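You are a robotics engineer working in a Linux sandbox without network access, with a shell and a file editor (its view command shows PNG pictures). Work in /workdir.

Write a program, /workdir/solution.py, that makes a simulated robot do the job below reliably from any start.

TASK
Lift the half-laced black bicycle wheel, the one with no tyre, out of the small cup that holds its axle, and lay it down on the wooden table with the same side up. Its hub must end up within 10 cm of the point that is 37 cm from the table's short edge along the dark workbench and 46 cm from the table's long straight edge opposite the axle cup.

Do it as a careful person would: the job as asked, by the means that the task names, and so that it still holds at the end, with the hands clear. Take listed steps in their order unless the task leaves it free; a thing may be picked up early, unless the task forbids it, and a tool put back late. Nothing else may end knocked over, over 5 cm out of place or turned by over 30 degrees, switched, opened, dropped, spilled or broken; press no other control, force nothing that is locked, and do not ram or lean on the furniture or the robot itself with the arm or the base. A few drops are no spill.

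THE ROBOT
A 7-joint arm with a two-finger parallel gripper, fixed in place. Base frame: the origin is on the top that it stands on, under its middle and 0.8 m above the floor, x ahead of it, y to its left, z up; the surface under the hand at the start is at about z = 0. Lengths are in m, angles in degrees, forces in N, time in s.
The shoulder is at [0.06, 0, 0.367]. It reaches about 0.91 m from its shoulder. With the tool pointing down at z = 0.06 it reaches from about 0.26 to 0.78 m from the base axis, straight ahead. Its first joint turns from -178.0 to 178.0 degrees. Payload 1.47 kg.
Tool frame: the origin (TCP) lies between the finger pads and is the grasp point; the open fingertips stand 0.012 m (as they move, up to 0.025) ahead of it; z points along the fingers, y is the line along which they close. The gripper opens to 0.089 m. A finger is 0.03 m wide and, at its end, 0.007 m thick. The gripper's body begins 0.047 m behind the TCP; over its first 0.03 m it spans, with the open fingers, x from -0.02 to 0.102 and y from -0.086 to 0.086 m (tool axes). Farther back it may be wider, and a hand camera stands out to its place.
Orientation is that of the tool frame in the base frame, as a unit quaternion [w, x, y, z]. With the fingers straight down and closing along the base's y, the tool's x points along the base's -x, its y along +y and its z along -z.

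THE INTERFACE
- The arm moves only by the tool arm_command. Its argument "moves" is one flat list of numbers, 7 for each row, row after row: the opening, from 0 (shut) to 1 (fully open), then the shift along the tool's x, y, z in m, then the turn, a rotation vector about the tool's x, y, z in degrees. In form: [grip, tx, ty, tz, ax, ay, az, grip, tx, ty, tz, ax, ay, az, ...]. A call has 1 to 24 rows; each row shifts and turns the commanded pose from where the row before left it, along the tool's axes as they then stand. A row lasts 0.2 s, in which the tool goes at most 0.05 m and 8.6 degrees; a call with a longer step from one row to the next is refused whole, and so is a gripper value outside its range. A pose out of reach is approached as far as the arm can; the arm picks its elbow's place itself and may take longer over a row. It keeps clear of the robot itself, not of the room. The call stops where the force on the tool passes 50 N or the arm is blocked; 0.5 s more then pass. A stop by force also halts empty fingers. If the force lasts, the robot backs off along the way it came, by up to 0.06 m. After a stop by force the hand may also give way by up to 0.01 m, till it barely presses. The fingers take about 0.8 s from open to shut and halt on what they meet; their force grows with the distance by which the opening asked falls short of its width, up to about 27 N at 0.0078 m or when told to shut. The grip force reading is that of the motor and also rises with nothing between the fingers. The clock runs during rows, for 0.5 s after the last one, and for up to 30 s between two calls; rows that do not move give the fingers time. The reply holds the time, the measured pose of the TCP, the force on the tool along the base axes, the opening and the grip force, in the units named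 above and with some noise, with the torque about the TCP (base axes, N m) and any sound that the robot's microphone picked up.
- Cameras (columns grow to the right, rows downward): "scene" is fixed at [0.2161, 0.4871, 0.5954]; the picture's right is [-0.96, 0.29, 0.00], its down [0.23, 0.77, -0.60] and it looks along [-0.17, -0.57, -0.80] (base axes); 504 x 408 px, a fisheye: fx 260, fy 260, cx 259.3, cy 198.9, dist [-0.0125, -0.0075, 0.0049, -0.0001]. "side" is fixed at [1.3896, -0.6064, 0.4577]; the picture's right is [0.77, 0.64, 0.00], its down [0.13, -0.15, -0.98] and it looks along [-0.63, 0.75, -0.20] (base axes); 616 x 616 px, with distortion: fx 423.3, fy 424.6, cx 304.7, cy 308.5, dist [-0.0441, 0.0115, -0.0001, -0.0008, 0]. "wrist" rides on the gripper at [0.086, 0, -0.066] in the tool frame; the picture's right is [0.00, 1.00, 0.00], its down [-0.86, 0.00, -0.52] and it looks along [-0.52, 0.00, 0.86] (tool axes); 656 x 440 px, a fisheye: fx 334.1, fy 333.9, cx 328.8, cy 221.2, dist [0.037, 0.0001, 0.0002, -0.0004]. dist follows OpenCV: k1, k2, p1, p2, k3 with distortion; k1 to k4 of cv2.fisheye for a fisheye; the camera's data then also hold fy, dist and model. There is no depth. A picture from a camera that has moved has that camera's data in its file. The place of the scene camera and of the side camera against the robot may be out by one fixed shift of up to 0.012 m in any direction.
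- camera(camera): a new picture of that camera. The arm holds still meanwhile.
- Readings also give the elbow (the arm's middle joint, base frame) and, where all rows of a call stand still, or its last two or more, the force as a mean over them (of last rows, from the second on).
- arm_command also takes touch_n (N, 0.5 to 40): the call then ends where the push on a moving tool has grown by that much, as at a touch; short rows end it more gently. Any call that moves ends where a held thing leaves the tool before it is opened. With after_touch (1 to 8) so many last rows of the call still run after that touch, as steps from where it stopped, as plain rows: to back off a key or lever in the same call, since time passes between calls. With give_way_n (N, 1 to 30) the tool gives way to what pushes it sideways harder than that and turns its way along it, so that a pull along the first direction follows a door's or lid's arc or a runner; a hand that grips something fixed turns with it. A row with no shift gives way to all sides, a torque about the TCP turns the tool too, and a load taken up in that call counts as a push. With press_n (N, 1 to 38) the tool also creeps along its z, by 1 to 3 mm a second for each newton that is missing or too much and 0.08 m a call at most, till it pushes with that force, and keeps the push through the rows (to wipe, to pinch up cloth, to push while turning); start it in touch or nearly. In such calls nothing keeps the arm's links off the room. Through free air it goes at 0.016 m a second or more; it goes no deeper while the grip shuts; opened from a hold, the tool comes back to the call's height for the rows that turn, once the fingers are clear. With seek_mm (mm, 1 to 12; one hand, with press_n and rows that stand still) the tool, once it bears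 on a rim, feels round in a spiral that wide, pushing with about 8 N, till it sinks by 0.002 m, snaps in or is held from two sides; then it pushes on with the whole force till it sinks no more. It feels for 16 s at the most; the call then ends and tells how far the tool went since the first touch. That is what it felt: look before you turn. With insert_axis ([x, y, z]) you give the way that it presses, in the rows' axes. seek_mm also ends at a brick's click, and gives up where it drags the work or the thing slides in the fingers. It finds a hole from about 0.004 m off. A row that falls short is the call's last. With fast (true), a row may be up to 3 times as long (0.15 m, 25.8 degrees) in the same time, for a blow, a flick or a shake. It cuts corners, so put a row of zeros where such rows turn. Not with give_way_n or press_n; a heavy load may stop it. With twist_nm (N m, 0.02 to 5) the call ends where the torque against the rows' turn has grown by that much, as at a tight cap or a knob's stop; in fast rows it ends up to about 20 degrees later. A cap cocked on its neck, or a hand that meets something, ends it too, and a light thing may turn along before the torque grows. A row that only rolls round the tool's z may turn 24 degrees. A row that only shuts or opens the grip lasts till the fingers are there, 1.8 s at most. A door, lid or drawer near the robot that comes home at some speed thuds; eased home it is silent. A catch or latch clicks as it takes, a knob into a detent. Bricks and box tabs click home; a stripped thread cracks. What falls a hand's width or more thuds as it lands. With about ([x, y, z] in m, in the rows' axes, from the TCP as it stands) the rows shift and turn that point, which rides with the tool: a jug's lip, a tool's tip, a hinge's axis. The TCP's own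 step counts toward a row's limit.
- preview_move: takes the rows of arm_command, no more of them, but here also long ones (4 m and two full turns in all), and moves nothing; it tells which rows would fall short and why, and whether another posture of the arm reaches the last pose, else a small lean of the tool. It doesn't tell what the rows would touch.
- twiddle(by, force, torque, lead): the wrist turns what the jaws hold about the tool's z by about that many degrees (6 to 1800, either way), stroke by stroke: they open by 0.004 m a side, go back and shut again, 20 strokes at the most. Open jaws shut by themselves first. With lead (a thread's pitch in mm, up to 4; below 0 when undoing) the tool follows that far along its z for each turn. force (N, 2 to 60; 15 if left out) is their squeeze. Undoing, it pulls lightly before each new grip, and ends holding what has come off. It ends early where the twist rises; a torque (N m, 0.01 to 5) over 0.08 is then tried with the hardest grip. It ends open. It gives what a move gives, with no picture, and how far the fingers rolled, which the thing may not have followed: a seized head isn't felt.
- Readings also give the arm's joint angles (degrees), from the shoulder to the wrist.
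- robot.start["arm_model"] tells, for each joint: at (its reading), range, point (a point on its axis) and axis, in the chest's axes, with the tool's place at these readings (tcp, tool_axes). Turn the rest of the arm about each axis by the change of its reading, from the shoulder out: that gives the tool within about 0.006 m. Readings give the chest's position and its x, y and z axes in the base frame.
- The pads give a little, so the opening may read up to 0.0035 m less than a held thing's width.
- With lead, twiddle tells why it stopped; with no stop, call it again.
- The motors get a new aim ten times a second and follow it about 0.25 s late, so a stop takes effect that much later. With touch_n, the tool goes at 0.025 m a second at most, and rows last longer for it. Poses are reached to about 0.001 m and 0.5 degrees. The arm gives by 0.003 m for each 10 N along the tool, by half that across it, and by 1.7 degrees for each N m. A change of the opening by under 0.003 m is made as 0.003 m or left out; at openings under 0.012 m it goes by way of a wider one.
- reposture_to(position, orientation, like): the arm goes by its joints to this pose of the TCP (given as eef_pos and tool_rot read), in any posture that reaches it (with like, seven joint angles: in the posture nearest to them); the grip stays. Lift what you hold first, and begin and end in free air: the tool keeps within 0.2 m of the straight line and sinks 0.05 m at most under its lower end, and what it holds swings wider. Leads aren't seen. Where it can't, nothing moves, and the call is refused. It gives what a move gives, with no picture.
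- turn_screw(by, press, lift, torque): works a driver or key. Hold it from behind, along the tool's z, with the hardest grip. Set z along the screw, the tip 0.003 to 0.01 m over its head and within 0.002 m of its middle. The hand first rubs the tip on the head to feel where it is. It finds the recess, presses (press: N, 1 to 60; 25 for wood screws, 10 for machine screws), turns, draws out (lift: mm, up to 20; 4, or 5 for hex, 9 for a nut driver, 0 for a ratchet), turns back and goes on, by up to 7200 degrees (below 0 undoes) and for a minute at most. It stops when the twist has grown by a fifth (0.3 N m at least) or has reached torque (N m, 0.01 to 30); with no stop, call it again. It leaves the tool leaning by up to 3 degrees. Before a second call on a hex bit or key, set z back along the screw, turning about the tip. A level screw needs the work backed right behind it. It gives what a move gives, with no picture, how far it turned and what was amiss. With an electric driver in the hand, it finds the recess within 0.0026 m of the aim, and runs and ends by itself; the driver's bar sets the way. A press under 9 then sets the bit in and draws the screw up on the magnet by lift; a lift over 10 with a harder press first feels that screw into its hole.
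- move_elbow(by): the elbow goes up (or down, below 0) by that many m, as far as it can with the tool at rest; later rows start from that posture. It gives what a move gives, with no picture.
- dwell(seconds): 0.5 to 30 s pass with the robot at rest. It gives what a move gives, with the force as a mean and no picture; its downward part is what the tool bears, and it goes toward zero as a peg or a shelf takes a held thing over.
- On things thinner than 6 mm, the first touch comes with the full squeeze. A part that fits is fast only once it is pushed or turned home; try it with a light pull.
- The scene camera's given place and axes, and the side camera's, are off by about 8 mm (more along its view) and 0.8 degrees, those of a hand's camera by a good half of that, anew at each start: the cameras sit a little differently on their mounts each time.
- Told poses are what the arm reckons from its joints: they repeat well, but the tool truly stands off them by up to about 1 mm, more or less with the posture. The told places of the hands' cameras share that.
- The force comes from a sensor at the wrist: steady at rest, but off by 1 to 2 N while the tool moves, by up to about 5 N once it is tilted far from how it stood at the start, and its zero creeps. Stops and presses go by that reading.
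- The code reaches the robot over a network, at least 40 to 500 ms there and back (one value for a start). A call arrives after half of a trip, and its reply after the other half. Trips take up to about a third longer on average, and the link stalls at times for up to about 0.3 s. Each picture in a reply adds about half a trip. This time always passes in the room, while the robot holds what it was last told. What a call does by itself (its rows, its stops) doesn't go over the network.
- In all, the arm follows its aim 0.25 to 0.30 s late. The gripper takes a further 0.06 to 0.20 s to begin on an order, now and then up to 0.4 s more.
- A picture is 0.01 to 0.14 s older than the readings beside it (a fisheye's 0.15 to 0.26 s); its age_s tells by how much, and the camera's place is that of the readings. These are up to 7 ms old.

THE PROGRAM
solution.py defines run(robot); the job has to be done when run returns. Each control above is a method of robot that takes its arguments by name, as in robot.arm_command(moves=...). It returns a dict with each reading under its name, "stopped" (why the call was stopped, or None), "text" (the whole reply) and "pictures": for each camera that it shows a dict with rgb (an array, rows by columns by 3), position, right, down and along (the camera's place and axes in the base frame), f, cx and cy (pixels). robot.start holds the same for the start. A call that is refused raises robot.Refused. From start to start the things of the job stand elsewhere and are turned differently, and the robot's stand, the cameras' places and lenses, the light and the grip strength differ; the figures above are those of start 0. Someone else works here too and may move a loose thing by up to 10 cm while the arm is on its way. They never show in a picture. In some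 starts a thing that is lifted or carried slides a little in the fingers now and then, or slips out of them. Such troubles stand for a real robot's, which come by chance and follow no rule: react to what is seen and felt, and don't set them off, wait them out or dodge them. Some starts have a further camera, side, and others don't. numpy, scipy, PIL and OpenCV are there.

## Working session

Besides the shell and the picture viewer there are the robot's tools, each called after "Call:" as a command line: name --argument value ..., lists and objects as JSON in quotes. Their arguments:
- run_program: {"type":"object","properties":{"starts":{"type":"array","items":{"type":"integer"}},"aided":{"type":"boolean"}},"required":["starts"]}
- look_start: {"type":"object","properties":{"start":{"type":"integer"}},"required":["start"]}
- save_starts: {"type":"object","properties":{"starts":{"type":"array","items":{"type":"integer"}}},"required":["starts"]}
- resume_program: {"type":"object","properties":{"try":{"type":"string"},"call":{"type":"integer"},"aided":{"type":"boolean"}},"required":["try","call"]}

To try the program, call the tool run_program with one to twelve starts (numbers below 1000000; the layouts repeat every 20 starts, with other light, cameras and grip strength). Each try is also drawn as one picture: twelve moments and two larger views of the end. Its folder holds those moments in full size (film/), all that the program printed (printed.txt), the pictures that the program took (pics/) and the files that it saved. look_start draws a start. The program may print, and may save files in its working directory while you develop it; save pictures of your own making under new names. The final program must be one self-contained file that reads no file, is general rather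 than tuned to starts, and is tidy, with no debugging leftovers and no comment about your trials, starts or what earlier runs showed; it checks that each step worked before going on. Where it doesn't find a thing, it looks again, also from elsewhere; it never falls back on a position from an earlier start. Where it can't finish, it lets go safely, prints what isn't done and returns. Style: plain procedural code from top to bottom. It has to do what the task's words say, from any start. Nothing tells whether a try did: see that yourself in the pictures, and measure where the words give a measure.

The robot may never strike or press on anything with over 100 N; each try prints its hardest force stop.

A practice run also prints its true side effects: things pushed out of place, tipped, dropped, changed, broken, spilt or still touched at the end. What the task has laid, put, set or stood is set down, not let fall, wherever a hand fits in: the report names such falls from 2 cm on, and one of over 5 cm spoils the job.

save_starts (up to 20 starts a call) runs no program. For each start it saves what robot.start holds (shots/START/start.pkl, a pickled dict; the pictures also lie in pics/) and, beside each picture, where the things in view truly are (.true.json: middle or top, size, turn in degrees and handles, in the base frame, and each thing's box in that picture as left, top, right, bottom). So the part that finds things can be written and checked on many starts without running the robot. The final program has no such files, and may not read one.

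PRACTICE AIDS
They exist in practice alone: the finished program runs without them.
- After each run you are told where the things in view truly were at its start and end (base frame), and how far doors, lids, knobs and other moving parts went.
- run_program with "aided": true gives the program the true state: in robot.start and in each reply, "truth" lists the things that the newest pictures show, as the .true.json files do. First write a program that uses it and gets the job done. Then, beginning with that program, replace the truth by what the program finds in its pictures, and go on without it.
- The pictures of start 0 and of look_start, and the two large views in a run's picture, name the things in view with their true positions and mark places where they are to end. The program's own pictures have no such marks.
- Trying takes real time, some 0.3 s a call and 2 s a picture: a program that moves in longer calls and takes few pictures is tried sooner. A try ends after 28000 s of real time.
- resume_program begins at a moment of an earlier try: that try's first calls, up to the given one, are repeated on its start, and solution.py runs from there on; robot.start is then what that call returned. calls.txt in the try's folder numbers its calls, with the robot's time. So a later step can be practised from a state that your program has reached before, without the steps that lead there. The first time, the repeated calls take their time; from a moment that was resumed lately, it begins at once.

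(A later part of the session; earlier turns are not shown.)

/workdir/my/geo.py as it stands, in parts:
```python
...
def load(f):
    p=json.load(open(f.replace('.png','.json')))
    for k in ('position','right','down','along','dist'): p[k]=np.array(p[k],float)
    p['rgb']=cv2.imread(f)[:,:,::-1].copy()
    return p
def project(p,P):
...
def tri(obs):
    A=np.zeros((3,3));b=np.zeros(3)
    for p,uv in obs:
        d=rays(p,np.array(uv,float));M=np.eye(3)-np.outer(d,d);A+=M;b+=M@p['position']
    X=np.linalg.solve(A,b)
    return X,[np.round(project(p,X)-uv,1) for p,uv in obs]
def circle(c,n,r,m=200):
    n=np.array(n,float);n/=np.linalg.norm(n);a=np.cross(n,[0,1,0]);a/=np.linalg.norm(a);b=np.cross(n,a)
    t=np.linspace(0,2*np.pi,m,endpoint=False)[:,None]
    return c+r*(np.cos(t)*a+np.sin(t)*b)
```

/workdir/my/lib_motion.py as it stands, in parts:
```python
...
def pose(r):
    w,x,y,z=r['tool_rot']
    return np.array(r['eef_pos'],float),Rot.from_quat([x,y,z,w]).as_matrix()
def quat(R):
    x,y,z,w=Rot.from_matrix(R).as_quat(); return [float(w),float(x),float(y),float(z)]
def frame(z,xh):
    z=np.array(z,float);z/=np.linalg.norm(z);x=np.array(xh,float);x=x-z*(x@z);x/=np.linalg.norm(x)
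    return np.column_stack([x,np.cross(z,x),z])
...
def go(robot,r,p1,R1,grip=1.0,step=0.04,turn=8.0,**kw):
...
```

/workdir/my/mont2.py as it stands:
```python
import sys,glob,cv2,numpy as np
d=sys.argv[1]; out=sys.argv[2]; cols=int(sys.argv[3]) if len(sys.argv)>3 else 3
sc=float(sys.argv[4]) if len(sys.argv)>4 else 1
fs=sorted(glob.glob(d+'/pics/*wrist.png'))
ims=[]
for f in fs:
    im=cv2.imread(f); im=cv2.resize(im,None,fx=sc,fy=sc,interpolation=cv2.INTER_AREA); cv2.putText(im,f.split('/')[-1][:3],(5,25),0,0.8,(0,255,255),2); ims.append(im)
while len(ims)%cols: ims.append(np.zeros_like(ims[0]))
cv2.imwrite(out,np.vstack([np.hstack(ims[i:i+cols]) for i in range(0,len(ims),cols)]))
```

View /workdir/my/a.png

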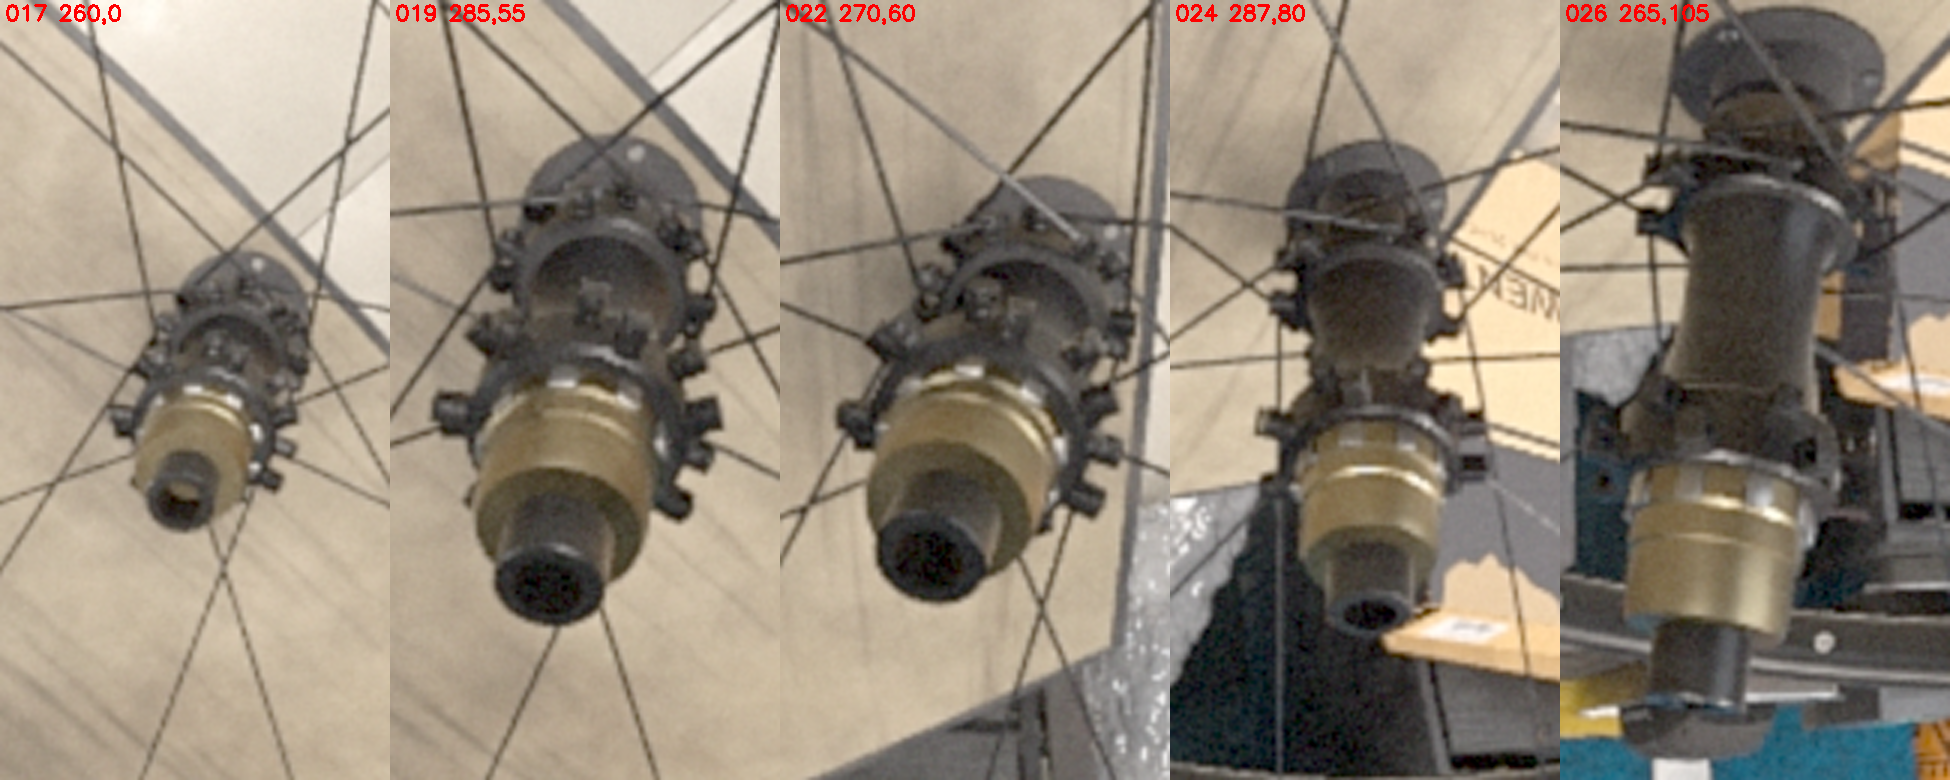

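View /workdir/my/b.png

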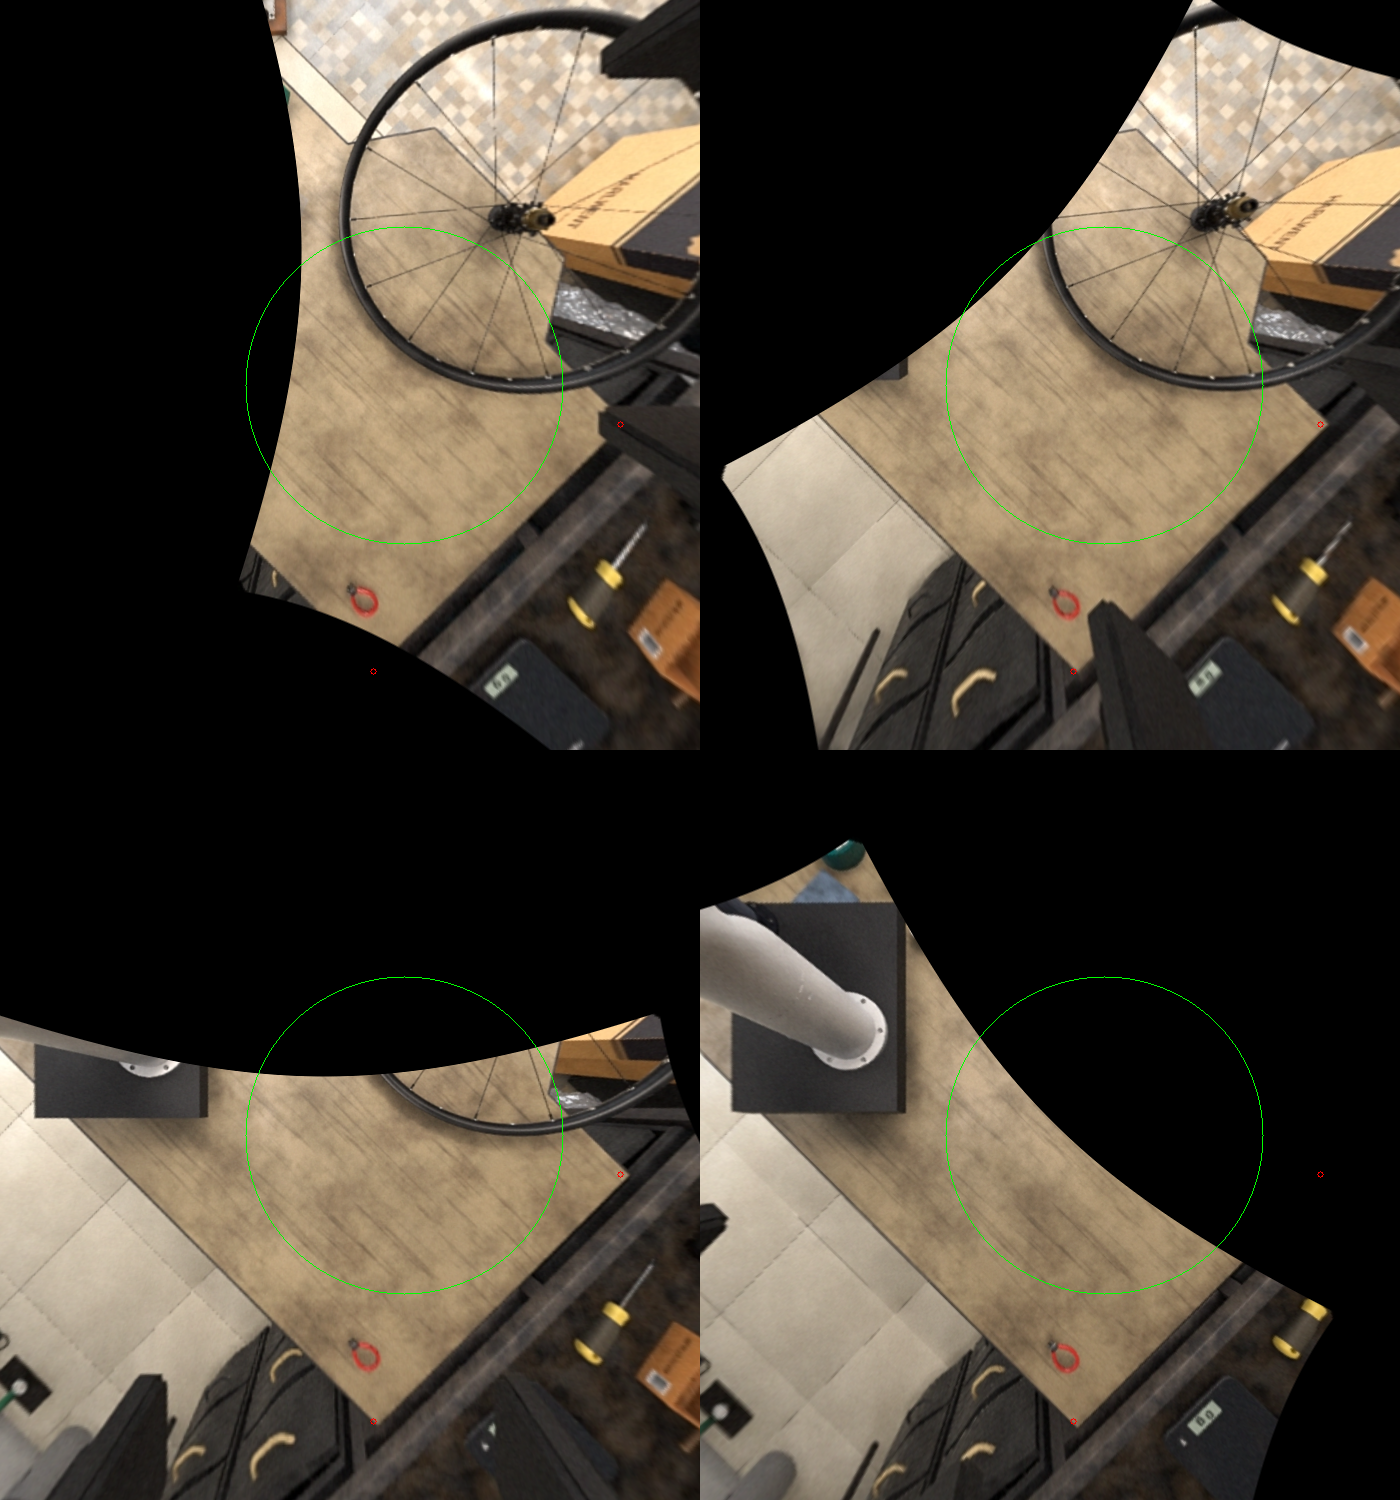

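```bash
cd /workdir; cat > my/t2.py <<'E'
import sys; sys.path.insert(0,'my')
from geo import *
np.set_printoptions(precision=4,suppress=True)
d='runs/003_start0/pics/'
P={n:load(d+n+'_wrist.png') for n in ('002','004','007','009','011','014','017','019','022','024','026')}
off={'017':(260,0,0),'019':(285,55,390),'022':(270,60,780),'024':(287,80,1170),'026':(265,105,1560)}
def px(n,x,y): a,b,o=off[n]; return (P[n],(a+(x-o+.5)/3-.5,b+(y+.5)/3-.5))
top,e=tri([px('017',180,503),px('019',548,584),px('022',930,557),px('024',1370,611),px('026',1697,707)]);print('top',top,e)
c=np.array([.69,.15,.077]);n=(top-c);print(np.linalg.norm(n),n/np.linalg.norm(n))
print('plate corner top',tri([(P['007'],(184,58)),(P['009'],(198,124)),(P['014'],(111,199))]))
print('plate corner bot',tri([(P['007'],(191,57)),(P['009'],(204,122)),(P['014'],(119,195))]))
print('plate back',tri([(P['007'],(46,85)),(P['009'],(126,232))]))
n/=np.linalg.norm(n)
ims=[]
for k,(x0,y0,_) in off.items():
    p=P[k]; im=p['rgb'][y0:y0+260,x0:x0+130]
    im=(255*(im/255.)**0.55).astype(np.uint8)
    im=cv2.resize(im[:,:,::-1],None,fx=3,fy=3,interpolation=cv2.INTER_CUBIC)
    for s,r,col in ((0,.0095,(0,0,255)),(.015,.0162,(0,255,0)),(.040,.0175,(255,0,0)),(.045,.024,(255,255,0))):
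        q=(project(p,circle(top-s*n,n,r,60))-[x0,y0]+.5)*3-.5
        for a in q: cv2.circle(im,tuple(int(round(t)) for t in a),1,col,-1)
    cb=top-0.148*n; cb[2]=0.003
    for z,r in((0.003,.028),(0.02,0.016)):
      cb[2]=z
      q=(project(p,circle(cb,[0,0,1],r,60))-[x0,y0]+.5)*3-.5
      for a in q: cv2.circle(im,tuple(int(round(t)) for t in a),1,(255,0,255),-1)
    ims.append(im)
cv2.imwrite('my/a.png',np.hstack(ims))
E
python3 my/t2.py; python3 - <<'E'
import json,glob
for i in range(20):
    T={}
    for f in glob.glob(f'/workdir/shots/{i}/pics/*.true.json'):
        for t in json.load(open(f))['things']: T[t['name']]=t
    import numpy as np
    c=np.array(T['lacing table']['top'][:2]);u=np.array([.7071,-.7071]);v=np.array([.7071,.7071])
    s=''
    for k,t in T.items():
        if k in('spoke key','nipple dish','bicycle wheel') or i==0 and 'centre' in t:
            q=np.array(t['centre'][:2])-c; s+=f" {k}({q@u:.3f},{q@v:.3f})"
    print(i,np.round(c+.25*u+.1*v,3),s, len(T))
E
```

```text
top [0.6831 0.1422 0.1506] [array([-0.6, -1.9]), array([ 0.1, -1.5]), array([0.3, 1.7]), array([-0.8,  1.3]), array([-1.7, -0.2])]
0.07433716452297312 [-0.0925 -0.1047  0.9902]
plate corner top (array([ 0.1395, -0.1308,  0.0875]), [array([-0.8,  0.8]), array([ 0.3, -0.9]), array([-0.1, -0.3])])
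plate corner bot (array([ 0.1414, -0.1332,  0.0672]), [array([-1.1,  2. ]), array([ 0.6, -2.1]), array([-0.8, -0.7])])
plate back (array([-0.1839, -0.1309,  0.0431]), [array([-0. , -0.5]), array([0.3, 0.3])])
0 [ 0.509 -0.17 ]  bicycle wheel(0.151,0.454) 2
1 [ 0.509 -0.17 ]  bicycle wheel(0.151,0.454) 2
2 [ 0.473 -0.134]  bicycle wheel(0.153,0.454) nipple dish(-0.290,0.150) 9
3 [ 0.509 -0.17 ]  bicycle wheel(0.151,0.454) nipple dish(-0.291,0.151) 4
4 [ 0.473 -0.205]  bicycle wheel(0.152,0.455) 2
5 [ 0.509 -0.17 ]  bicycle wheel(0.151,0.454) nipple dish(-0.291,0.151) 4
6 [ 0.544 -0.205]  bicycle wheel(0.152,0.453) nipple dish(-0.290,0.150) 4
7 [ 0.438 -0.17 ]  bicycle wheel(0.151,0.454) 2
8 [ 0.473 -0.134]  bicycle wheel(0.153,0.454) nipple dish(-0.290,0.150) 8
9 [ 0.438 -0.17 ]  bicycle wheel(0.151,0.454) 2
10 [ 0.509 -0.17 ]  bicycle wheel(0.151,0.454) 2
11 [ 0.509 -0.17 ]  bicycle wheel(0.151,0.454) nipple dish(-0.290,0.150) 3
12 [ 0.473 -0.205]  bicycle wheel(0.152,0.455) 2
13 [ 0.509 -0.17 ]  bicycle wheel(0.151,0.454) nipple dish(-0.291,0.151) 4
14 [ 0.509 -0.24 ]  bicycle wheel(0.152,0.453) 2
15 [ 0.438 -0.17 ]  bicycle wheel(0.151,0.454) 2
16 [ 0.509 -0.099]  bicycle wheel(0.151,0.454) spoke key(0.383,-0.270) 3
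17 [ 0.509 -0.24 ]  bicycle wheel(0.152,0.453) nipple dish(-0.290,0.150) 3
18 [ 0.579 -0.17 ]  bicycle wheel(0.152,0.455) 2
19 [ 0.544 -0.205]  bicycle wheel(0.151,0.454) nipple dish(-0.290,0.150) 8
```

View /workdir/my/a.png

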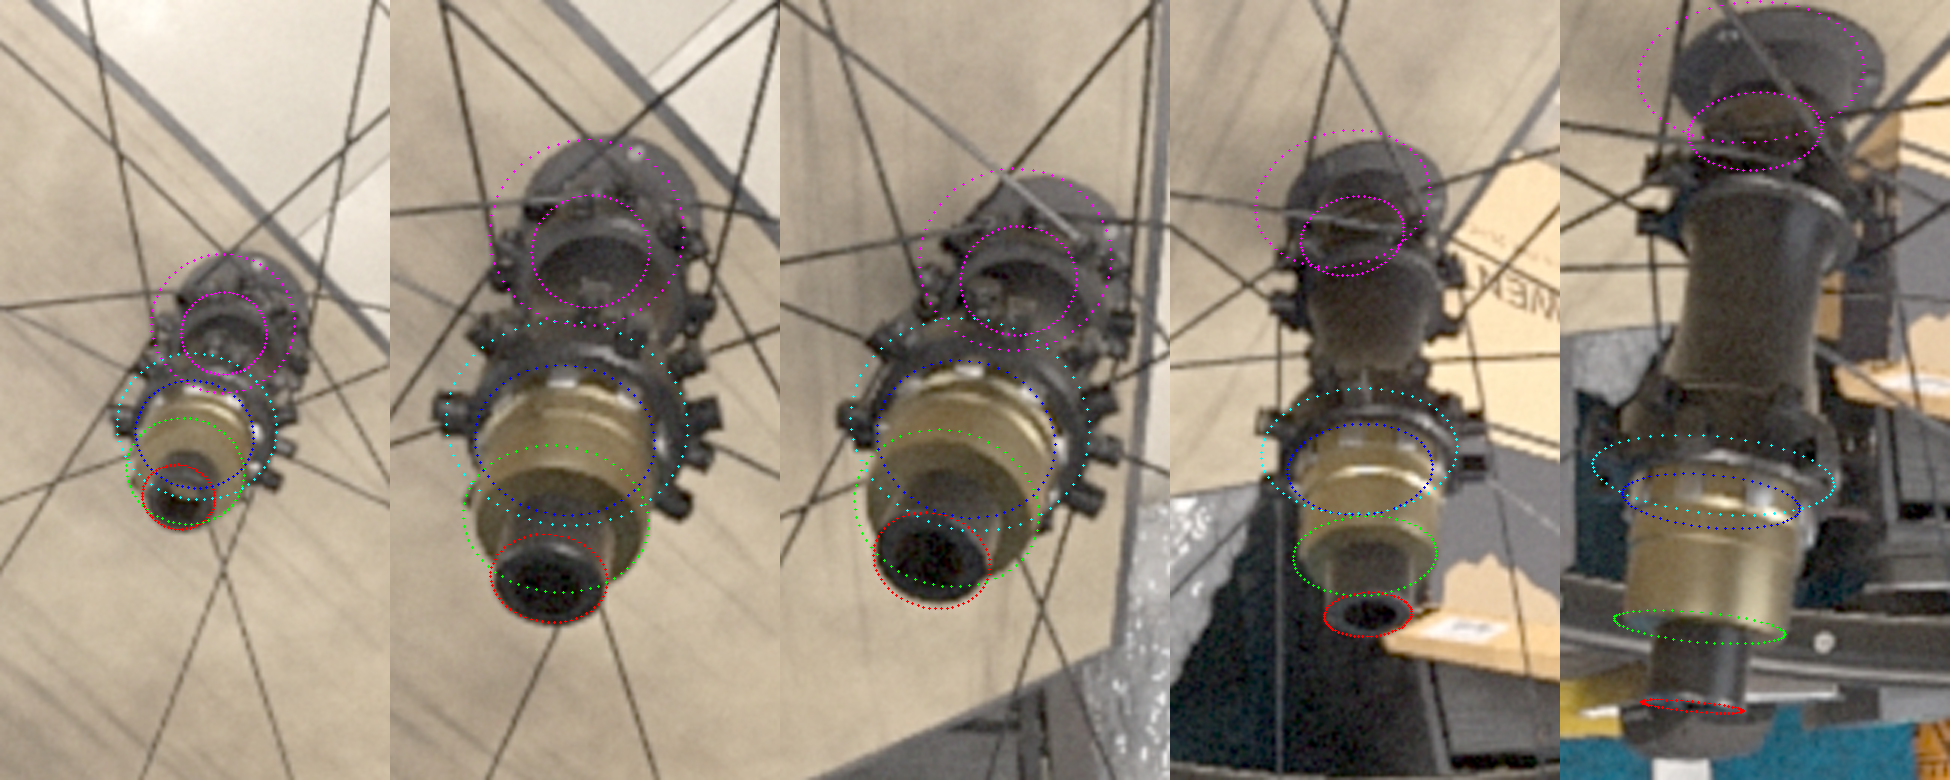

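```bash
cd /workdir; cat my/lib_motion.py > solution.py; cat >> solution.py <<'E'
def az(a): return np.array([np.cos(np.radians(a)),np.sin(np.radians(a)),0])
def brief(tag,r): print(tag,r['time_s'],r['eef_pos'],'F',r['force'],'T',r['torque'],r['opening'],r['grasp_force'],r['stopped'],r.get('sound'))
def run(robot):
    r=robot.start
    c=np.array([t for t in r['truth'] if t['name']=='bicycle wheel'][0]['centre'])
    tb=np.array([t for t in r['truth'] if t['name']=='lacing table'][0]['top'])
    goal=tb+.25*az(-45)+.1*az(45)
    n=np.array([-.135,-.135,.9816]); up=np.array([0,0,1.])
    p,R=pose(r)
    r=go(robot,r,[p[0],p[1],0.42],R)
    for i,a in enumerate((15,-15,-45)):
        R=frame(-.856*up+.517*az(a),az(a)); p=.06*az(0)+.45*az(a)+.6*up
        if i==0:
            r=robot.reposture_to(position=list(p),orientation=quat(R),like=[a,0,0,90,0,60,0]); print(r['text'])
        else: r=go(robot,r,p,R)
        robot.camera(camera='wrist')
    top=c+.074*n
    a0=np.degrees(np.arctan2(c[1],c[0]))
    for a in (-90,0,90):
        r=go(robot,r,top+.2*n,frame(-n,az(a0+a))); robot.camera(camera='wrist')
    for a in (90,0,-90,0):
        r=go(robot,r,top+.05*n,frame(-n,az(a0+a))); robot.camera(camera='wrist')
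    R=frame(-n,az(a0))
    r=go(robot,r,top-.017*n,R,step=.01,touch_n=5); brief('down',r)
    r=robot.dwell(seconds=.5); brief('dwell',r)
    r=robot.arm_command(moves=[0,0,0,0,0,0,0]); brief('shut',r)
    r=robot.dwell(seconds=.5); brief('dwell',r); robot.camera(camera='wrist')
    p,_=pose(r)
    for h in (.005,.01,.02,.035):
        r=go(robot,r,p+h*up,R,grip=0,step=.005); r=robot.dwell(seconds=.5); brief('lift',r)
    q=robot.camera(camera='wrist'); print(q['truth'][0]); robot.camera(camera='side')
    d=goal+[.03,.01,0]-c; d[2]=0
    r=go(robot,r,p+.035*up+d,R,grip=0,step=.015); r=robot.dwell(seconds=.5); brief('over',r)
    q=robot.camera(camera='wrist'); print(q['truth'][0])
    r=go(robot,r,p-.01*up+d,R,grip=0,step=.003,touch_n=4); brief('touch',r); print(r['text'])
    for i in range(8):
        r=robot.dwell(seconds=.5); brief('dwell',r)
        if r['force'][2]>-.5: break
        r=go(robot,r,pose(r)[0]-.0015*up,R,grip=0)
    q=robot.camera(camera='wrist'); print(q['truth'][0])
    r=robot.arm_command(moves=[1,0,0,0,0,0,0]); brief('open',r)
    r=go(robot,r,pose(r)[0]+.25*n,R,step=.02)
    q=robot.camera(camera='wrist'); print(q['truth'][0])
    robot.dwell(seconds=5)
    q=robot.camera(camera='wrist'); print(q['truth'][0])
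E
```

```text
(no output)
```

Call:
run_program --starts '[7,18]' --aided true

```text
start 7: the program ran to its end; ended at 79 s after 53 calls; force stops 0; side effects: none; picture: runs/004_start7/film.png
truly, at the start (base frame, m): bicycle wheel middle [0.619, 0.15, 0.077], turned -64.0 degrees; lacing table top [0.191, -0.064, 0.0], turned -45.0 degrees
truly, at the end (base frame, m): bicycle wheel middle [0.487, -0.145, 0.074], turned -67.0 degrees; lacing table top [0.191, -0.064, 0.0], turned -45.0 degrees
ed; the commanded pose now lies on the row's line, as far along as the tool got
go [ 0.461 -0.168  0.124] err [-0.0004  0.0005  0.0078] 0.37 [-21.0, 13.3, -3.9, 138.5, 25.6, 27.0, -60.7] [-0.1, 0.0, -8.8] None
touch 60.2 [0.4604, -0.1674, 0.1316] F [-0.1, 0.0, -8.8] T [-0.02, -0.01, 0.01] 0.0338 27.4 stopped in row 15: the force on the tool changed by as much as was asked; the commanded pose now lies on the row's line, as far along as the tool got None
time_s: 60.2
eef_pos: [0.4604, -0.1674, 0.1316]
tool_rot: [-0.062, 0.989, 0.114, 0.073]
force: [-0.1, 0.0, -8.8]
torque: [-0.02, -0.01, 0.01]
opening: 0.0338
grasp_force: 27.4
joint angles: [-21.0, 13.3, -3.9, 138.5, 25.6, 27.0, -60.7]
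elbow: [0.169, -0.046, 0.6401]
joints allow a turn about the tool's z of: [260.0, -120.0]
chest position: [-0.0001, -0.0001, 0.3669]
chest axes: [[1.0, 0.0, -0.0001], [0.0, 1.0, 0.0001], [0.0001, -0.0001, 1.0]]
stopped in row 15: the force on the tool changed by as much as was asked; the commanded pose now lies on the row's line, as far along as the tool got
dwell 61.4 [0.4608, -0.1676, 0.1318] F [-0.1, 0.2, -8.8] T [-0.09, 0.04, -0.01] 0.0338 27.2 None None
go [ 0.461 -0.168  0.13 ] err [-0.0002 -0.0004  0.0014] 0.3 [-21.0, 13.4, -3.9, 138.4, 25.7, 27.0, -60.8] [0.2, 0.8, -4.3] None
dwell 63.3 [0.4603, -0.1683, 0.1314] F [-0.4, 1.2, -3.8] T [0.17, 0.01, 0.12] 0.0338 26.8 None None
go [ 0.46  -0.168  0.13 ] err [0.001  0.0006 0.0018] 0.25 [-20.8, 13.4, -4.0, 138.4, 25.3, 26.8, -60.3] [0.7, 1.2, -1.1] None
dwell 65.3 [0.4609, -0.1678, 0.1316] F [0.8, 0.9, -1.0] T [0.13, -0.1, 0.05] 0.0338 27.5 None None
go [ 0.461 -0.168  0.13 ] err [-0.0002 -0.0001  0.0012] 0.07 [-21.0, 13.3, -3.8, 138.7, 25.7, 26.5, -60.8] [-1.5, 0.9, 5.0] None
dwell 67.3 [0.461, -0.1676, 0.1314] F [-1.2, 1.7, 4.9] T [0.18, 0.2, 0.0] 0.0338 26.3 None None
{'name': 'bicycle wheel', 'centre': [0.468, -0.16, 0.074], 'size': [0.635, 0.635, 0.148], 'yaw': -64.0, 'tilt': 10, 'foot_top_z': [-0.071, 0.219]}
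open 69.8 [0.46, -0.1667, 0.1321] F [0.2, -0.1, -0.4] T [0.02, 0.03, 0.0] 0.0885 0.1 None None
go [ 0.426 -0.2    0.378] err [-0.     -0.0011 -0.0052] 0.48 [-23.3, -13.5, -9.9, 124.5, 8.8, 66.7, -49.5] [0.3, 0.2, -0.4] None
{'name': 'bicycle wheel', 'centre': [0.488, -0.15, 0.074], 'size': [0.635, 0.635, 0.148], 'yaw': -66.0, 'tilt': 11, 'foot_top_z': [-0.074, 0.223]}
{'name': 'bicycle wheel', 'centre': [0.487, -0.145, 0.074], 'size': [0.635, 0.635, 0.148], 'yaw': -67.0, 'tilt': 11, 'foot_top_z': [-0.057, 0.206]}

start 18: the program ran to its end; ended at 90 s after 51 calls; force stops 0; side effects: none; picture: runs/004_start18/film.png
truly, at the start (base frame, m): bicycle wheel middle [0.761, 0.15, 0.077], turned -64.0 degrees; lacing table top [0.332, -0.064, 0.0], turned -45.0 degrees
truly, at the end (base frame, m): bicycle wheel middle [0.624, -0.144, 0.074], turned -68.0 degrees; lacing table top [0.332, -0.064, 0.0], turned -45.0 degrees
 None None
{'name': 'bicycle wheel', 'centre': [0.608, -0.16, 0.113], 'size': [0.635, 0.635, 0.148], 'yaw': -65.0, 'tilt': 8, 'foot_top_z': [-0.025, 0.25]}
STOP stopped in row 16: the force on the tool changed by as much as was asked; the commanded pose now lies on the row's line, as far along as the tool got
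go [ 0.602 -0.168  0.124] err [-0.0003  0.0006  0.0082] 0.07 [-33.8, 32.3, 15.1, 110.2, 3.6, 33.8, -35.0] [-0.1, 0.5, -7.7] None
touch 69.9 [0.6018, -0.1675, 0.1321] F [-0.1, 0.5, -7.7] T [-0.06, 0.03, 0.03] 0.034 27.6 stopped in row 16: the force on the tool changed by as much as was asked; the commanded pose now lies on the row's line, as far along as the tool got None
time_s: 69.9
eef_pos: [0.6018, -0.1675, 0.1321]
tool_rot: [-0.061, 0.991, 0.093, 0.074]
force: [-0.1, 0.5, -7.7]
torque: [-0.06, 0.03, 0.03]
opening: 0.034
grasp_force: 27.6
joint angles: [-33.8, 32.3, 15.1, 110.2, 3.6, 33.8, -35.0]
elbow: [0.2331, -0.0999, 0.588]
joints allow a turn about the tool's z of: [240.0, -180.0]
chest position: [0.0001, 0.0001, 0.3669]
chest axes: [[1.0, 0.0, -0.0002], [0.0, 1.0, 0.0], [0.0002, 0.0, 1.0]]
stopped in row 16: the force on the tool changed by as much as was asked; the commanded pose now lies on the row's line, as far along as the tool got
dwell 71.2 [0.6017, -0.1673, 0.1321] F [-0.1, 0.2, -8.8] T [-0.11, 0.04, -0.01] 0.034 27.2 None None
go [ 0.602 -0.167  0.131] err [ 0.0004 -0.001   0.0014] 0.21 [-34.1, 32.5, 15.3, 110.0, 3.9, 34.2, -35.3] [0.3, -0.1, -5.5] None
dwell 73.7 [0.6022, -0.1679, 0.1321] F [-0.1, -0.2, -3.4] T [-0.18, -0.02, -0.04] 0.034 27.2 None None
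go [ 0.602 -0.168  0.131] err [ 0.0001 -0.0001  0.0015] 0.3 [-33.9, 32.6, 15.1, 109.7, 3.7, 34.5, -35.0] [-0.5, 0.0, -0.9] None
dwell 76.1 [0.6022, -0.168, 0.132] F [-0.2, -0.2, -0.4] T [-0.07, -0.01, -0.01] 0.034 27.5 None None
{'name': 'bicycle wheel', 'centre': [0.607, -0.16, 0.075], 'size': [0.635, 0.635, 0.148], 'yaw': -65.0, 'tilt': 8, 'foot_top_z': [-0.063, 0.212]}
open 79.3 [0.6014, -0.1676, 0.1319] F [0.0, 0.4, -0.3] T [-0.05, 0.0, -0.01] 0.0888 0.0 None None
go [ 0.568 -0.201  0.377] err [-0.0018 -0.0002 -0.0034] 0.39 [-39.4, 10.0, 14.8, 98.9, 8.5, 67.4, -38.5] [-0.2, 0.2, -0.5] None
{'name': 'bicycle wheel', 'centre': [0.625, -0.15, 0.074], 'size': [0.635, 0.635, 0.148], 'yaw': -68.0, 'tilt': 10, 'foot_top_z': [-0.073, 0.222]}
{'name': 'bicycle wheel', 'centre': [0.624, -0.144, 0.074], 'size': [0.635, 0.635, 0.148], 'yaw': -68.0, 'tilt': 11, 'foot_top_z': [-0.059, 0.207]}
```

```bash
cd /workdir; grep -E "^(go|lift|dwell|shut|down|over|\{|joint an)" runs/004_start7/printed.txt | cut -c1-170 | head -36; grep -E "^(lift|dwell|shut|down|over|\{)" runs/004_start18/printed.txt | cut -c1-170 | head -11; python3 my/mont2.py runs/004_start7 my/a.png 4 0.75
```

```text
go [ 0.3   -0.229  0.42 ] err [-0.0006  0.0005 -0.0001] 0.0 [-50.3, -29.2, 5.1, 128.8, 2.5, 80.2, 133.7] [0.6, 0.1, -0.5] None
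joint angles: [14.6, -24.5, 0.3, 107.8, 0.1, 65.7, -0.1]
go [ 0.495 -0.116  0.6  ] err [ 0.0003  0.0003 -0.0005] 0.38 [0.3, -25.2, -10.8, 108.1, -7.1, 65.5, 5.1] [0.4, 0.1, -0.2] None
go [ 0.378 -0.318  0.6  ] err [-0.0013 -0.      0.    ] 0.33 [-14.4, -27.0, -21.2, 107.4, -15.0, 67.6, 11.0] [-0.1, 0.1, -0.1] None
go [0.582 0.113 0.346] err [ 0.0019 -0.0025 -0.0023] 0.59 [-2.0, 5.6, 12.3, 110.2, 5.4, 55.6, 83.6] [0.0, 0.2, -0.1] None
go [0.582 0.113 0.346] err [0.0005 0.0014 0.0001] 0.19 [-5.0, 5.3, 15.6, 110.4, 6.0, 55.6, -5.8] [0.1, 0.1, -0.1] None
go [0.582 0.113 0.346] err [-0.0004 -0.0008 -0.0004] 0.32 [-8.4, 5.1, 18.7, 110.7, 6.0, 55.4, -96.9] [0.2, 0.2, -0.2] None
go [0.602 0.133 0.199] err [ 0.0005 -0.0003  0.0002] 0.28 [-4.5, 21.4, 17.6, 115.7, -0.7, 34.8, -92.0] [0.1, -0.1, -0.1] None
go [0.602 0.133 0.199] err [-0.0007 -0.0004 -0.0005] 0.19 [9.8, 20.3, 2.6, 116.1, 9.1, 34.6, -8.2] [0.0, 0.1, -0.1] None
go [0.602 0.133 0.199] err [0.0013 0.0004 0.0006] 0.32 [23.9, 21.0, -12.0, 115.3, 17.0, 35.9, 75.7] [0.6, 0.0, -0.5] None
go [0.602 0.133 0.199] err [-0.0006 -0.0003 -0.0002] 0.31 [9.4, 20.4, 3.1, 115.8, 8.3, 35.0, -7.4] [0.2, -0.1, -0.6] None
go [0.611 0.142 0.133] err [ 0.0003  0.0005 -0.0001] 0.24 [9.7, 29.7, 3.9, 114.4, 8.9, 26.6, -7.8] [0.5, 0.3, 0.0] None
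down 35.6 [0.6116, 0.1428, 0.1329] F [0.5, 0.3, 0.0] T [-0.04, 0.07, 0.0] 0.0889 0.1 None None
dwell 36.7 [0.6113, 0.1428, 0.1327] F [0.2, 0.2, -0.1] T [-0.01, 0.02, 0.0] 0.0889 0.0 None None
shut 38.3 [0.6114, 0.1421, 0.1338] F [0.1, -1.4, 1.9] T [-0.06, -0.13, -0.05] 0.0338 26.7 None None
dwell 39.6 [0.6113, 0.1422, 0.1338] F [-0.3, -1.8, 2.9] T [-0.2, 0.05, -0.12] 0.0338 26.7 None None
go [0.611 0.142 0.139] err [-0.0008  0.0001 -0.0048] 0.26 [9.9, 29.6, 3.7, 114.4, 8.5, 27.1, -7.6] [2.9, -1.0, -5.9] None
lift 42.1 [0.6105, 0.1423, 0.134] F [3.2, -0.6, -5.9] T [-0.25, -0.18, 0.01] 0.0338 26.6 None None
go [0.611 0.142 0.144] err [0.0007 0.0004 0.0043] 0.39 [9.4, 28.0, 3.9, 113.9, 8.8, 29.3, -7.8] [0.0, 0.0, -8.6] None
lift 44.6 [0.612, 0.1419, 0.1476] F [0.1, 0.1, -8.9] T [-0.07, 0.08, -0.01] 0.0338 27.2 None None
go [0.611 0.142 0.154] err [ 0.0005  0.0001 -0.0006] 0.4 [9.4, 27.3, 4.0, 114.1, 8.8, 29.6, -7.8] [0.1, 0.2, -9.0] None
lift 46.8 [0.6117, 0.1423, 0.1531] F [0.1, 0.3, -8.9] T [-0.1, 0.09, -0.01] 0.0338 27.1 None None
go [0.611 0.142 0.169] err [-0.0003 -0.0004  0.0007] 0.45 [9.7, 25.0, 3.7, 114.6, 8.3, 30.9, -7.0] [0.5, 0.4, -8.3] None
lift 49.5 [0.6108, 0.1418, 0.1693] F [0.2, 0.2, -8.8] T [-0.09, 0.1, -0.01] 0.0338 27.3 None None
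{'name': 'bicycle wheel', 'centre': [0.619, 0.15, 0.113], 'size': [0.635, 0.635, 0.148], 'yaw': -64.0, 'tilt': 12, 'foot_top_z': [-0.039, 0.265]}
go [ 0.461 -0.168  0.169] err [ 0.0001 -0.      0.0005] 0.67 [-20.1, 7.3, -5.4, 138.6, 20.6, 31.9, -55.3] [0.1, 0.3, -8.6] None
over 56.3 [0.4607, -0.168, 0.1695] F [0.2, 0.3, -8.9] T [-0.09, 0.1, -0.01] 0.0338 27.1 None None
{'name': 'bicycle wheel', 'centre': [0.469, -0.16, 0.112], 'size': [0.635, 0.635, 0.148], 'yaw': -64.0, 'tilt': 11, 'foot_top_z': [-0.037, 0.262]}
go [ 0.461 -0.168  0.124] err [-0.0004  0.0005  0.0078] 0.37 [-21.0, 13.3, -3.9, 138.5, 25.6, 27.0, -60.7] [-0.1, 0.0, -8.8] None
joint angles: [-21.0, 13.3, -3.9, 138.5, 25.6, 27.0, -60.7]
dwell 61.4 [0.4608, -0.1676, 0.1318] F [-0.1, 0.2, -8.8] T [-0.09, 0.04, -0.01] 0.0338 27.2 None None
go [ 0.461 -0.168  0.13 ] err [-0.0002 -0.0004  0.0014] 0.3 [-21.0, 13.4, -3.9, 138.4, 25.7, 27.0, -60.8] [0.2, 0.8, -4.3] None
dwell 63.3 [0.4603, -0.1683, 0.1314] F [-0.4, 1.2, -3.8] T [0.17, 0.01, 0.12] 0.0338 26.8 None None
go [ 0.46  -0.168  0.13 ] err [0.001  0.0006 0.0018] 0.25 [-20.8, 13.4, -4.0, 138.4, 25.3, 26.8, -60.3] [0.7, 1.2, -1.1] None
dwell 65.3 [0.4609, -0.1678, 0.1316] F [0.8, 0.9, -1.0] T [0.13, -0.1, 0.05] 0.0338 27.5 None None
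go [ 0.461 -0.168  0.13 ] err [-0.0002 -0.0001  0.0012] 0.07 [-21.0, 13.3, -3.8, 138.7, 25.7, 26.5, -60.8] [-1.5, 0.9, 5.0] None
down 41.1 [0.7538, 0.142, 0.1332] F [0.1, 0.0, -0.1] T [-0.01, 0.02, 0.0] 0.0888 0.2 None None
dwell 42.4 [0.7536, 0.1419, 0.133] F [0.1, 0.1, -0.1] T [-0.03, 0.01, 0.0] 0.0888 0.1 None None
shut 44.6 [0.7536, 0.142, 0.1339] F [-0.9, -0.1, 2.2] T [-0.02, 0.01, -0.04] 0.0344 28.5 None None
dwell 46.0 [0.7536, 0.142, 0.1339] F [-0.6, -0.1, 2.4] T [0.01, -0.01, 0.0] 0.0344 28.1 None None
lift 49.2 [0.7537, 0.1418, 0.1346] F [-0.1, 0.2, -8.9] T [-0.08, 0.05, -0.01] 0.0344 27.4 None None
lift 52.0 [0.7529, 0.142, 0.1462] F [-0.1, 0.1, -8.7] T [-0.08, 0.05, -0.01] 0.0344 27.8 None None
lift 54.6 [0.7542, 0.1416, 0.1541] F [0.0, 0.3, -9.0] T [-0.11, 0.06, -0.01] 0.0344 28.1 None None
lift 57.5 [0.7532, 0.1419, 0.1687] F [0.0, 0.2, -9.2] T [-0.09, 0.06, -0.01] 0.0344 27.5 None None
{'name': 'bicycle wheel', 'centre': [0.76, 0.15, 0.112], 'size': [0.635, 0.635, 0.148], 'yaw': -64.0, 'tilt': 10, 'foot_top_z': [-0.036, 0.259]}
over 65.3 [0.602, -0.1675, 0.1699] F [-0.1, 0.1, -8.9] T [-0.08, 0.04, 0.0] 0.034 27.2 None None
{'name': 'bicycle wheel', 'centre': [0.608, -0.16, 0.113], 'size': [0.635, 0.635, 0.148], 'yaw': -65.0, 'tilt': 8, 'foot_top_z': [-0.025, 0.25]}
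```

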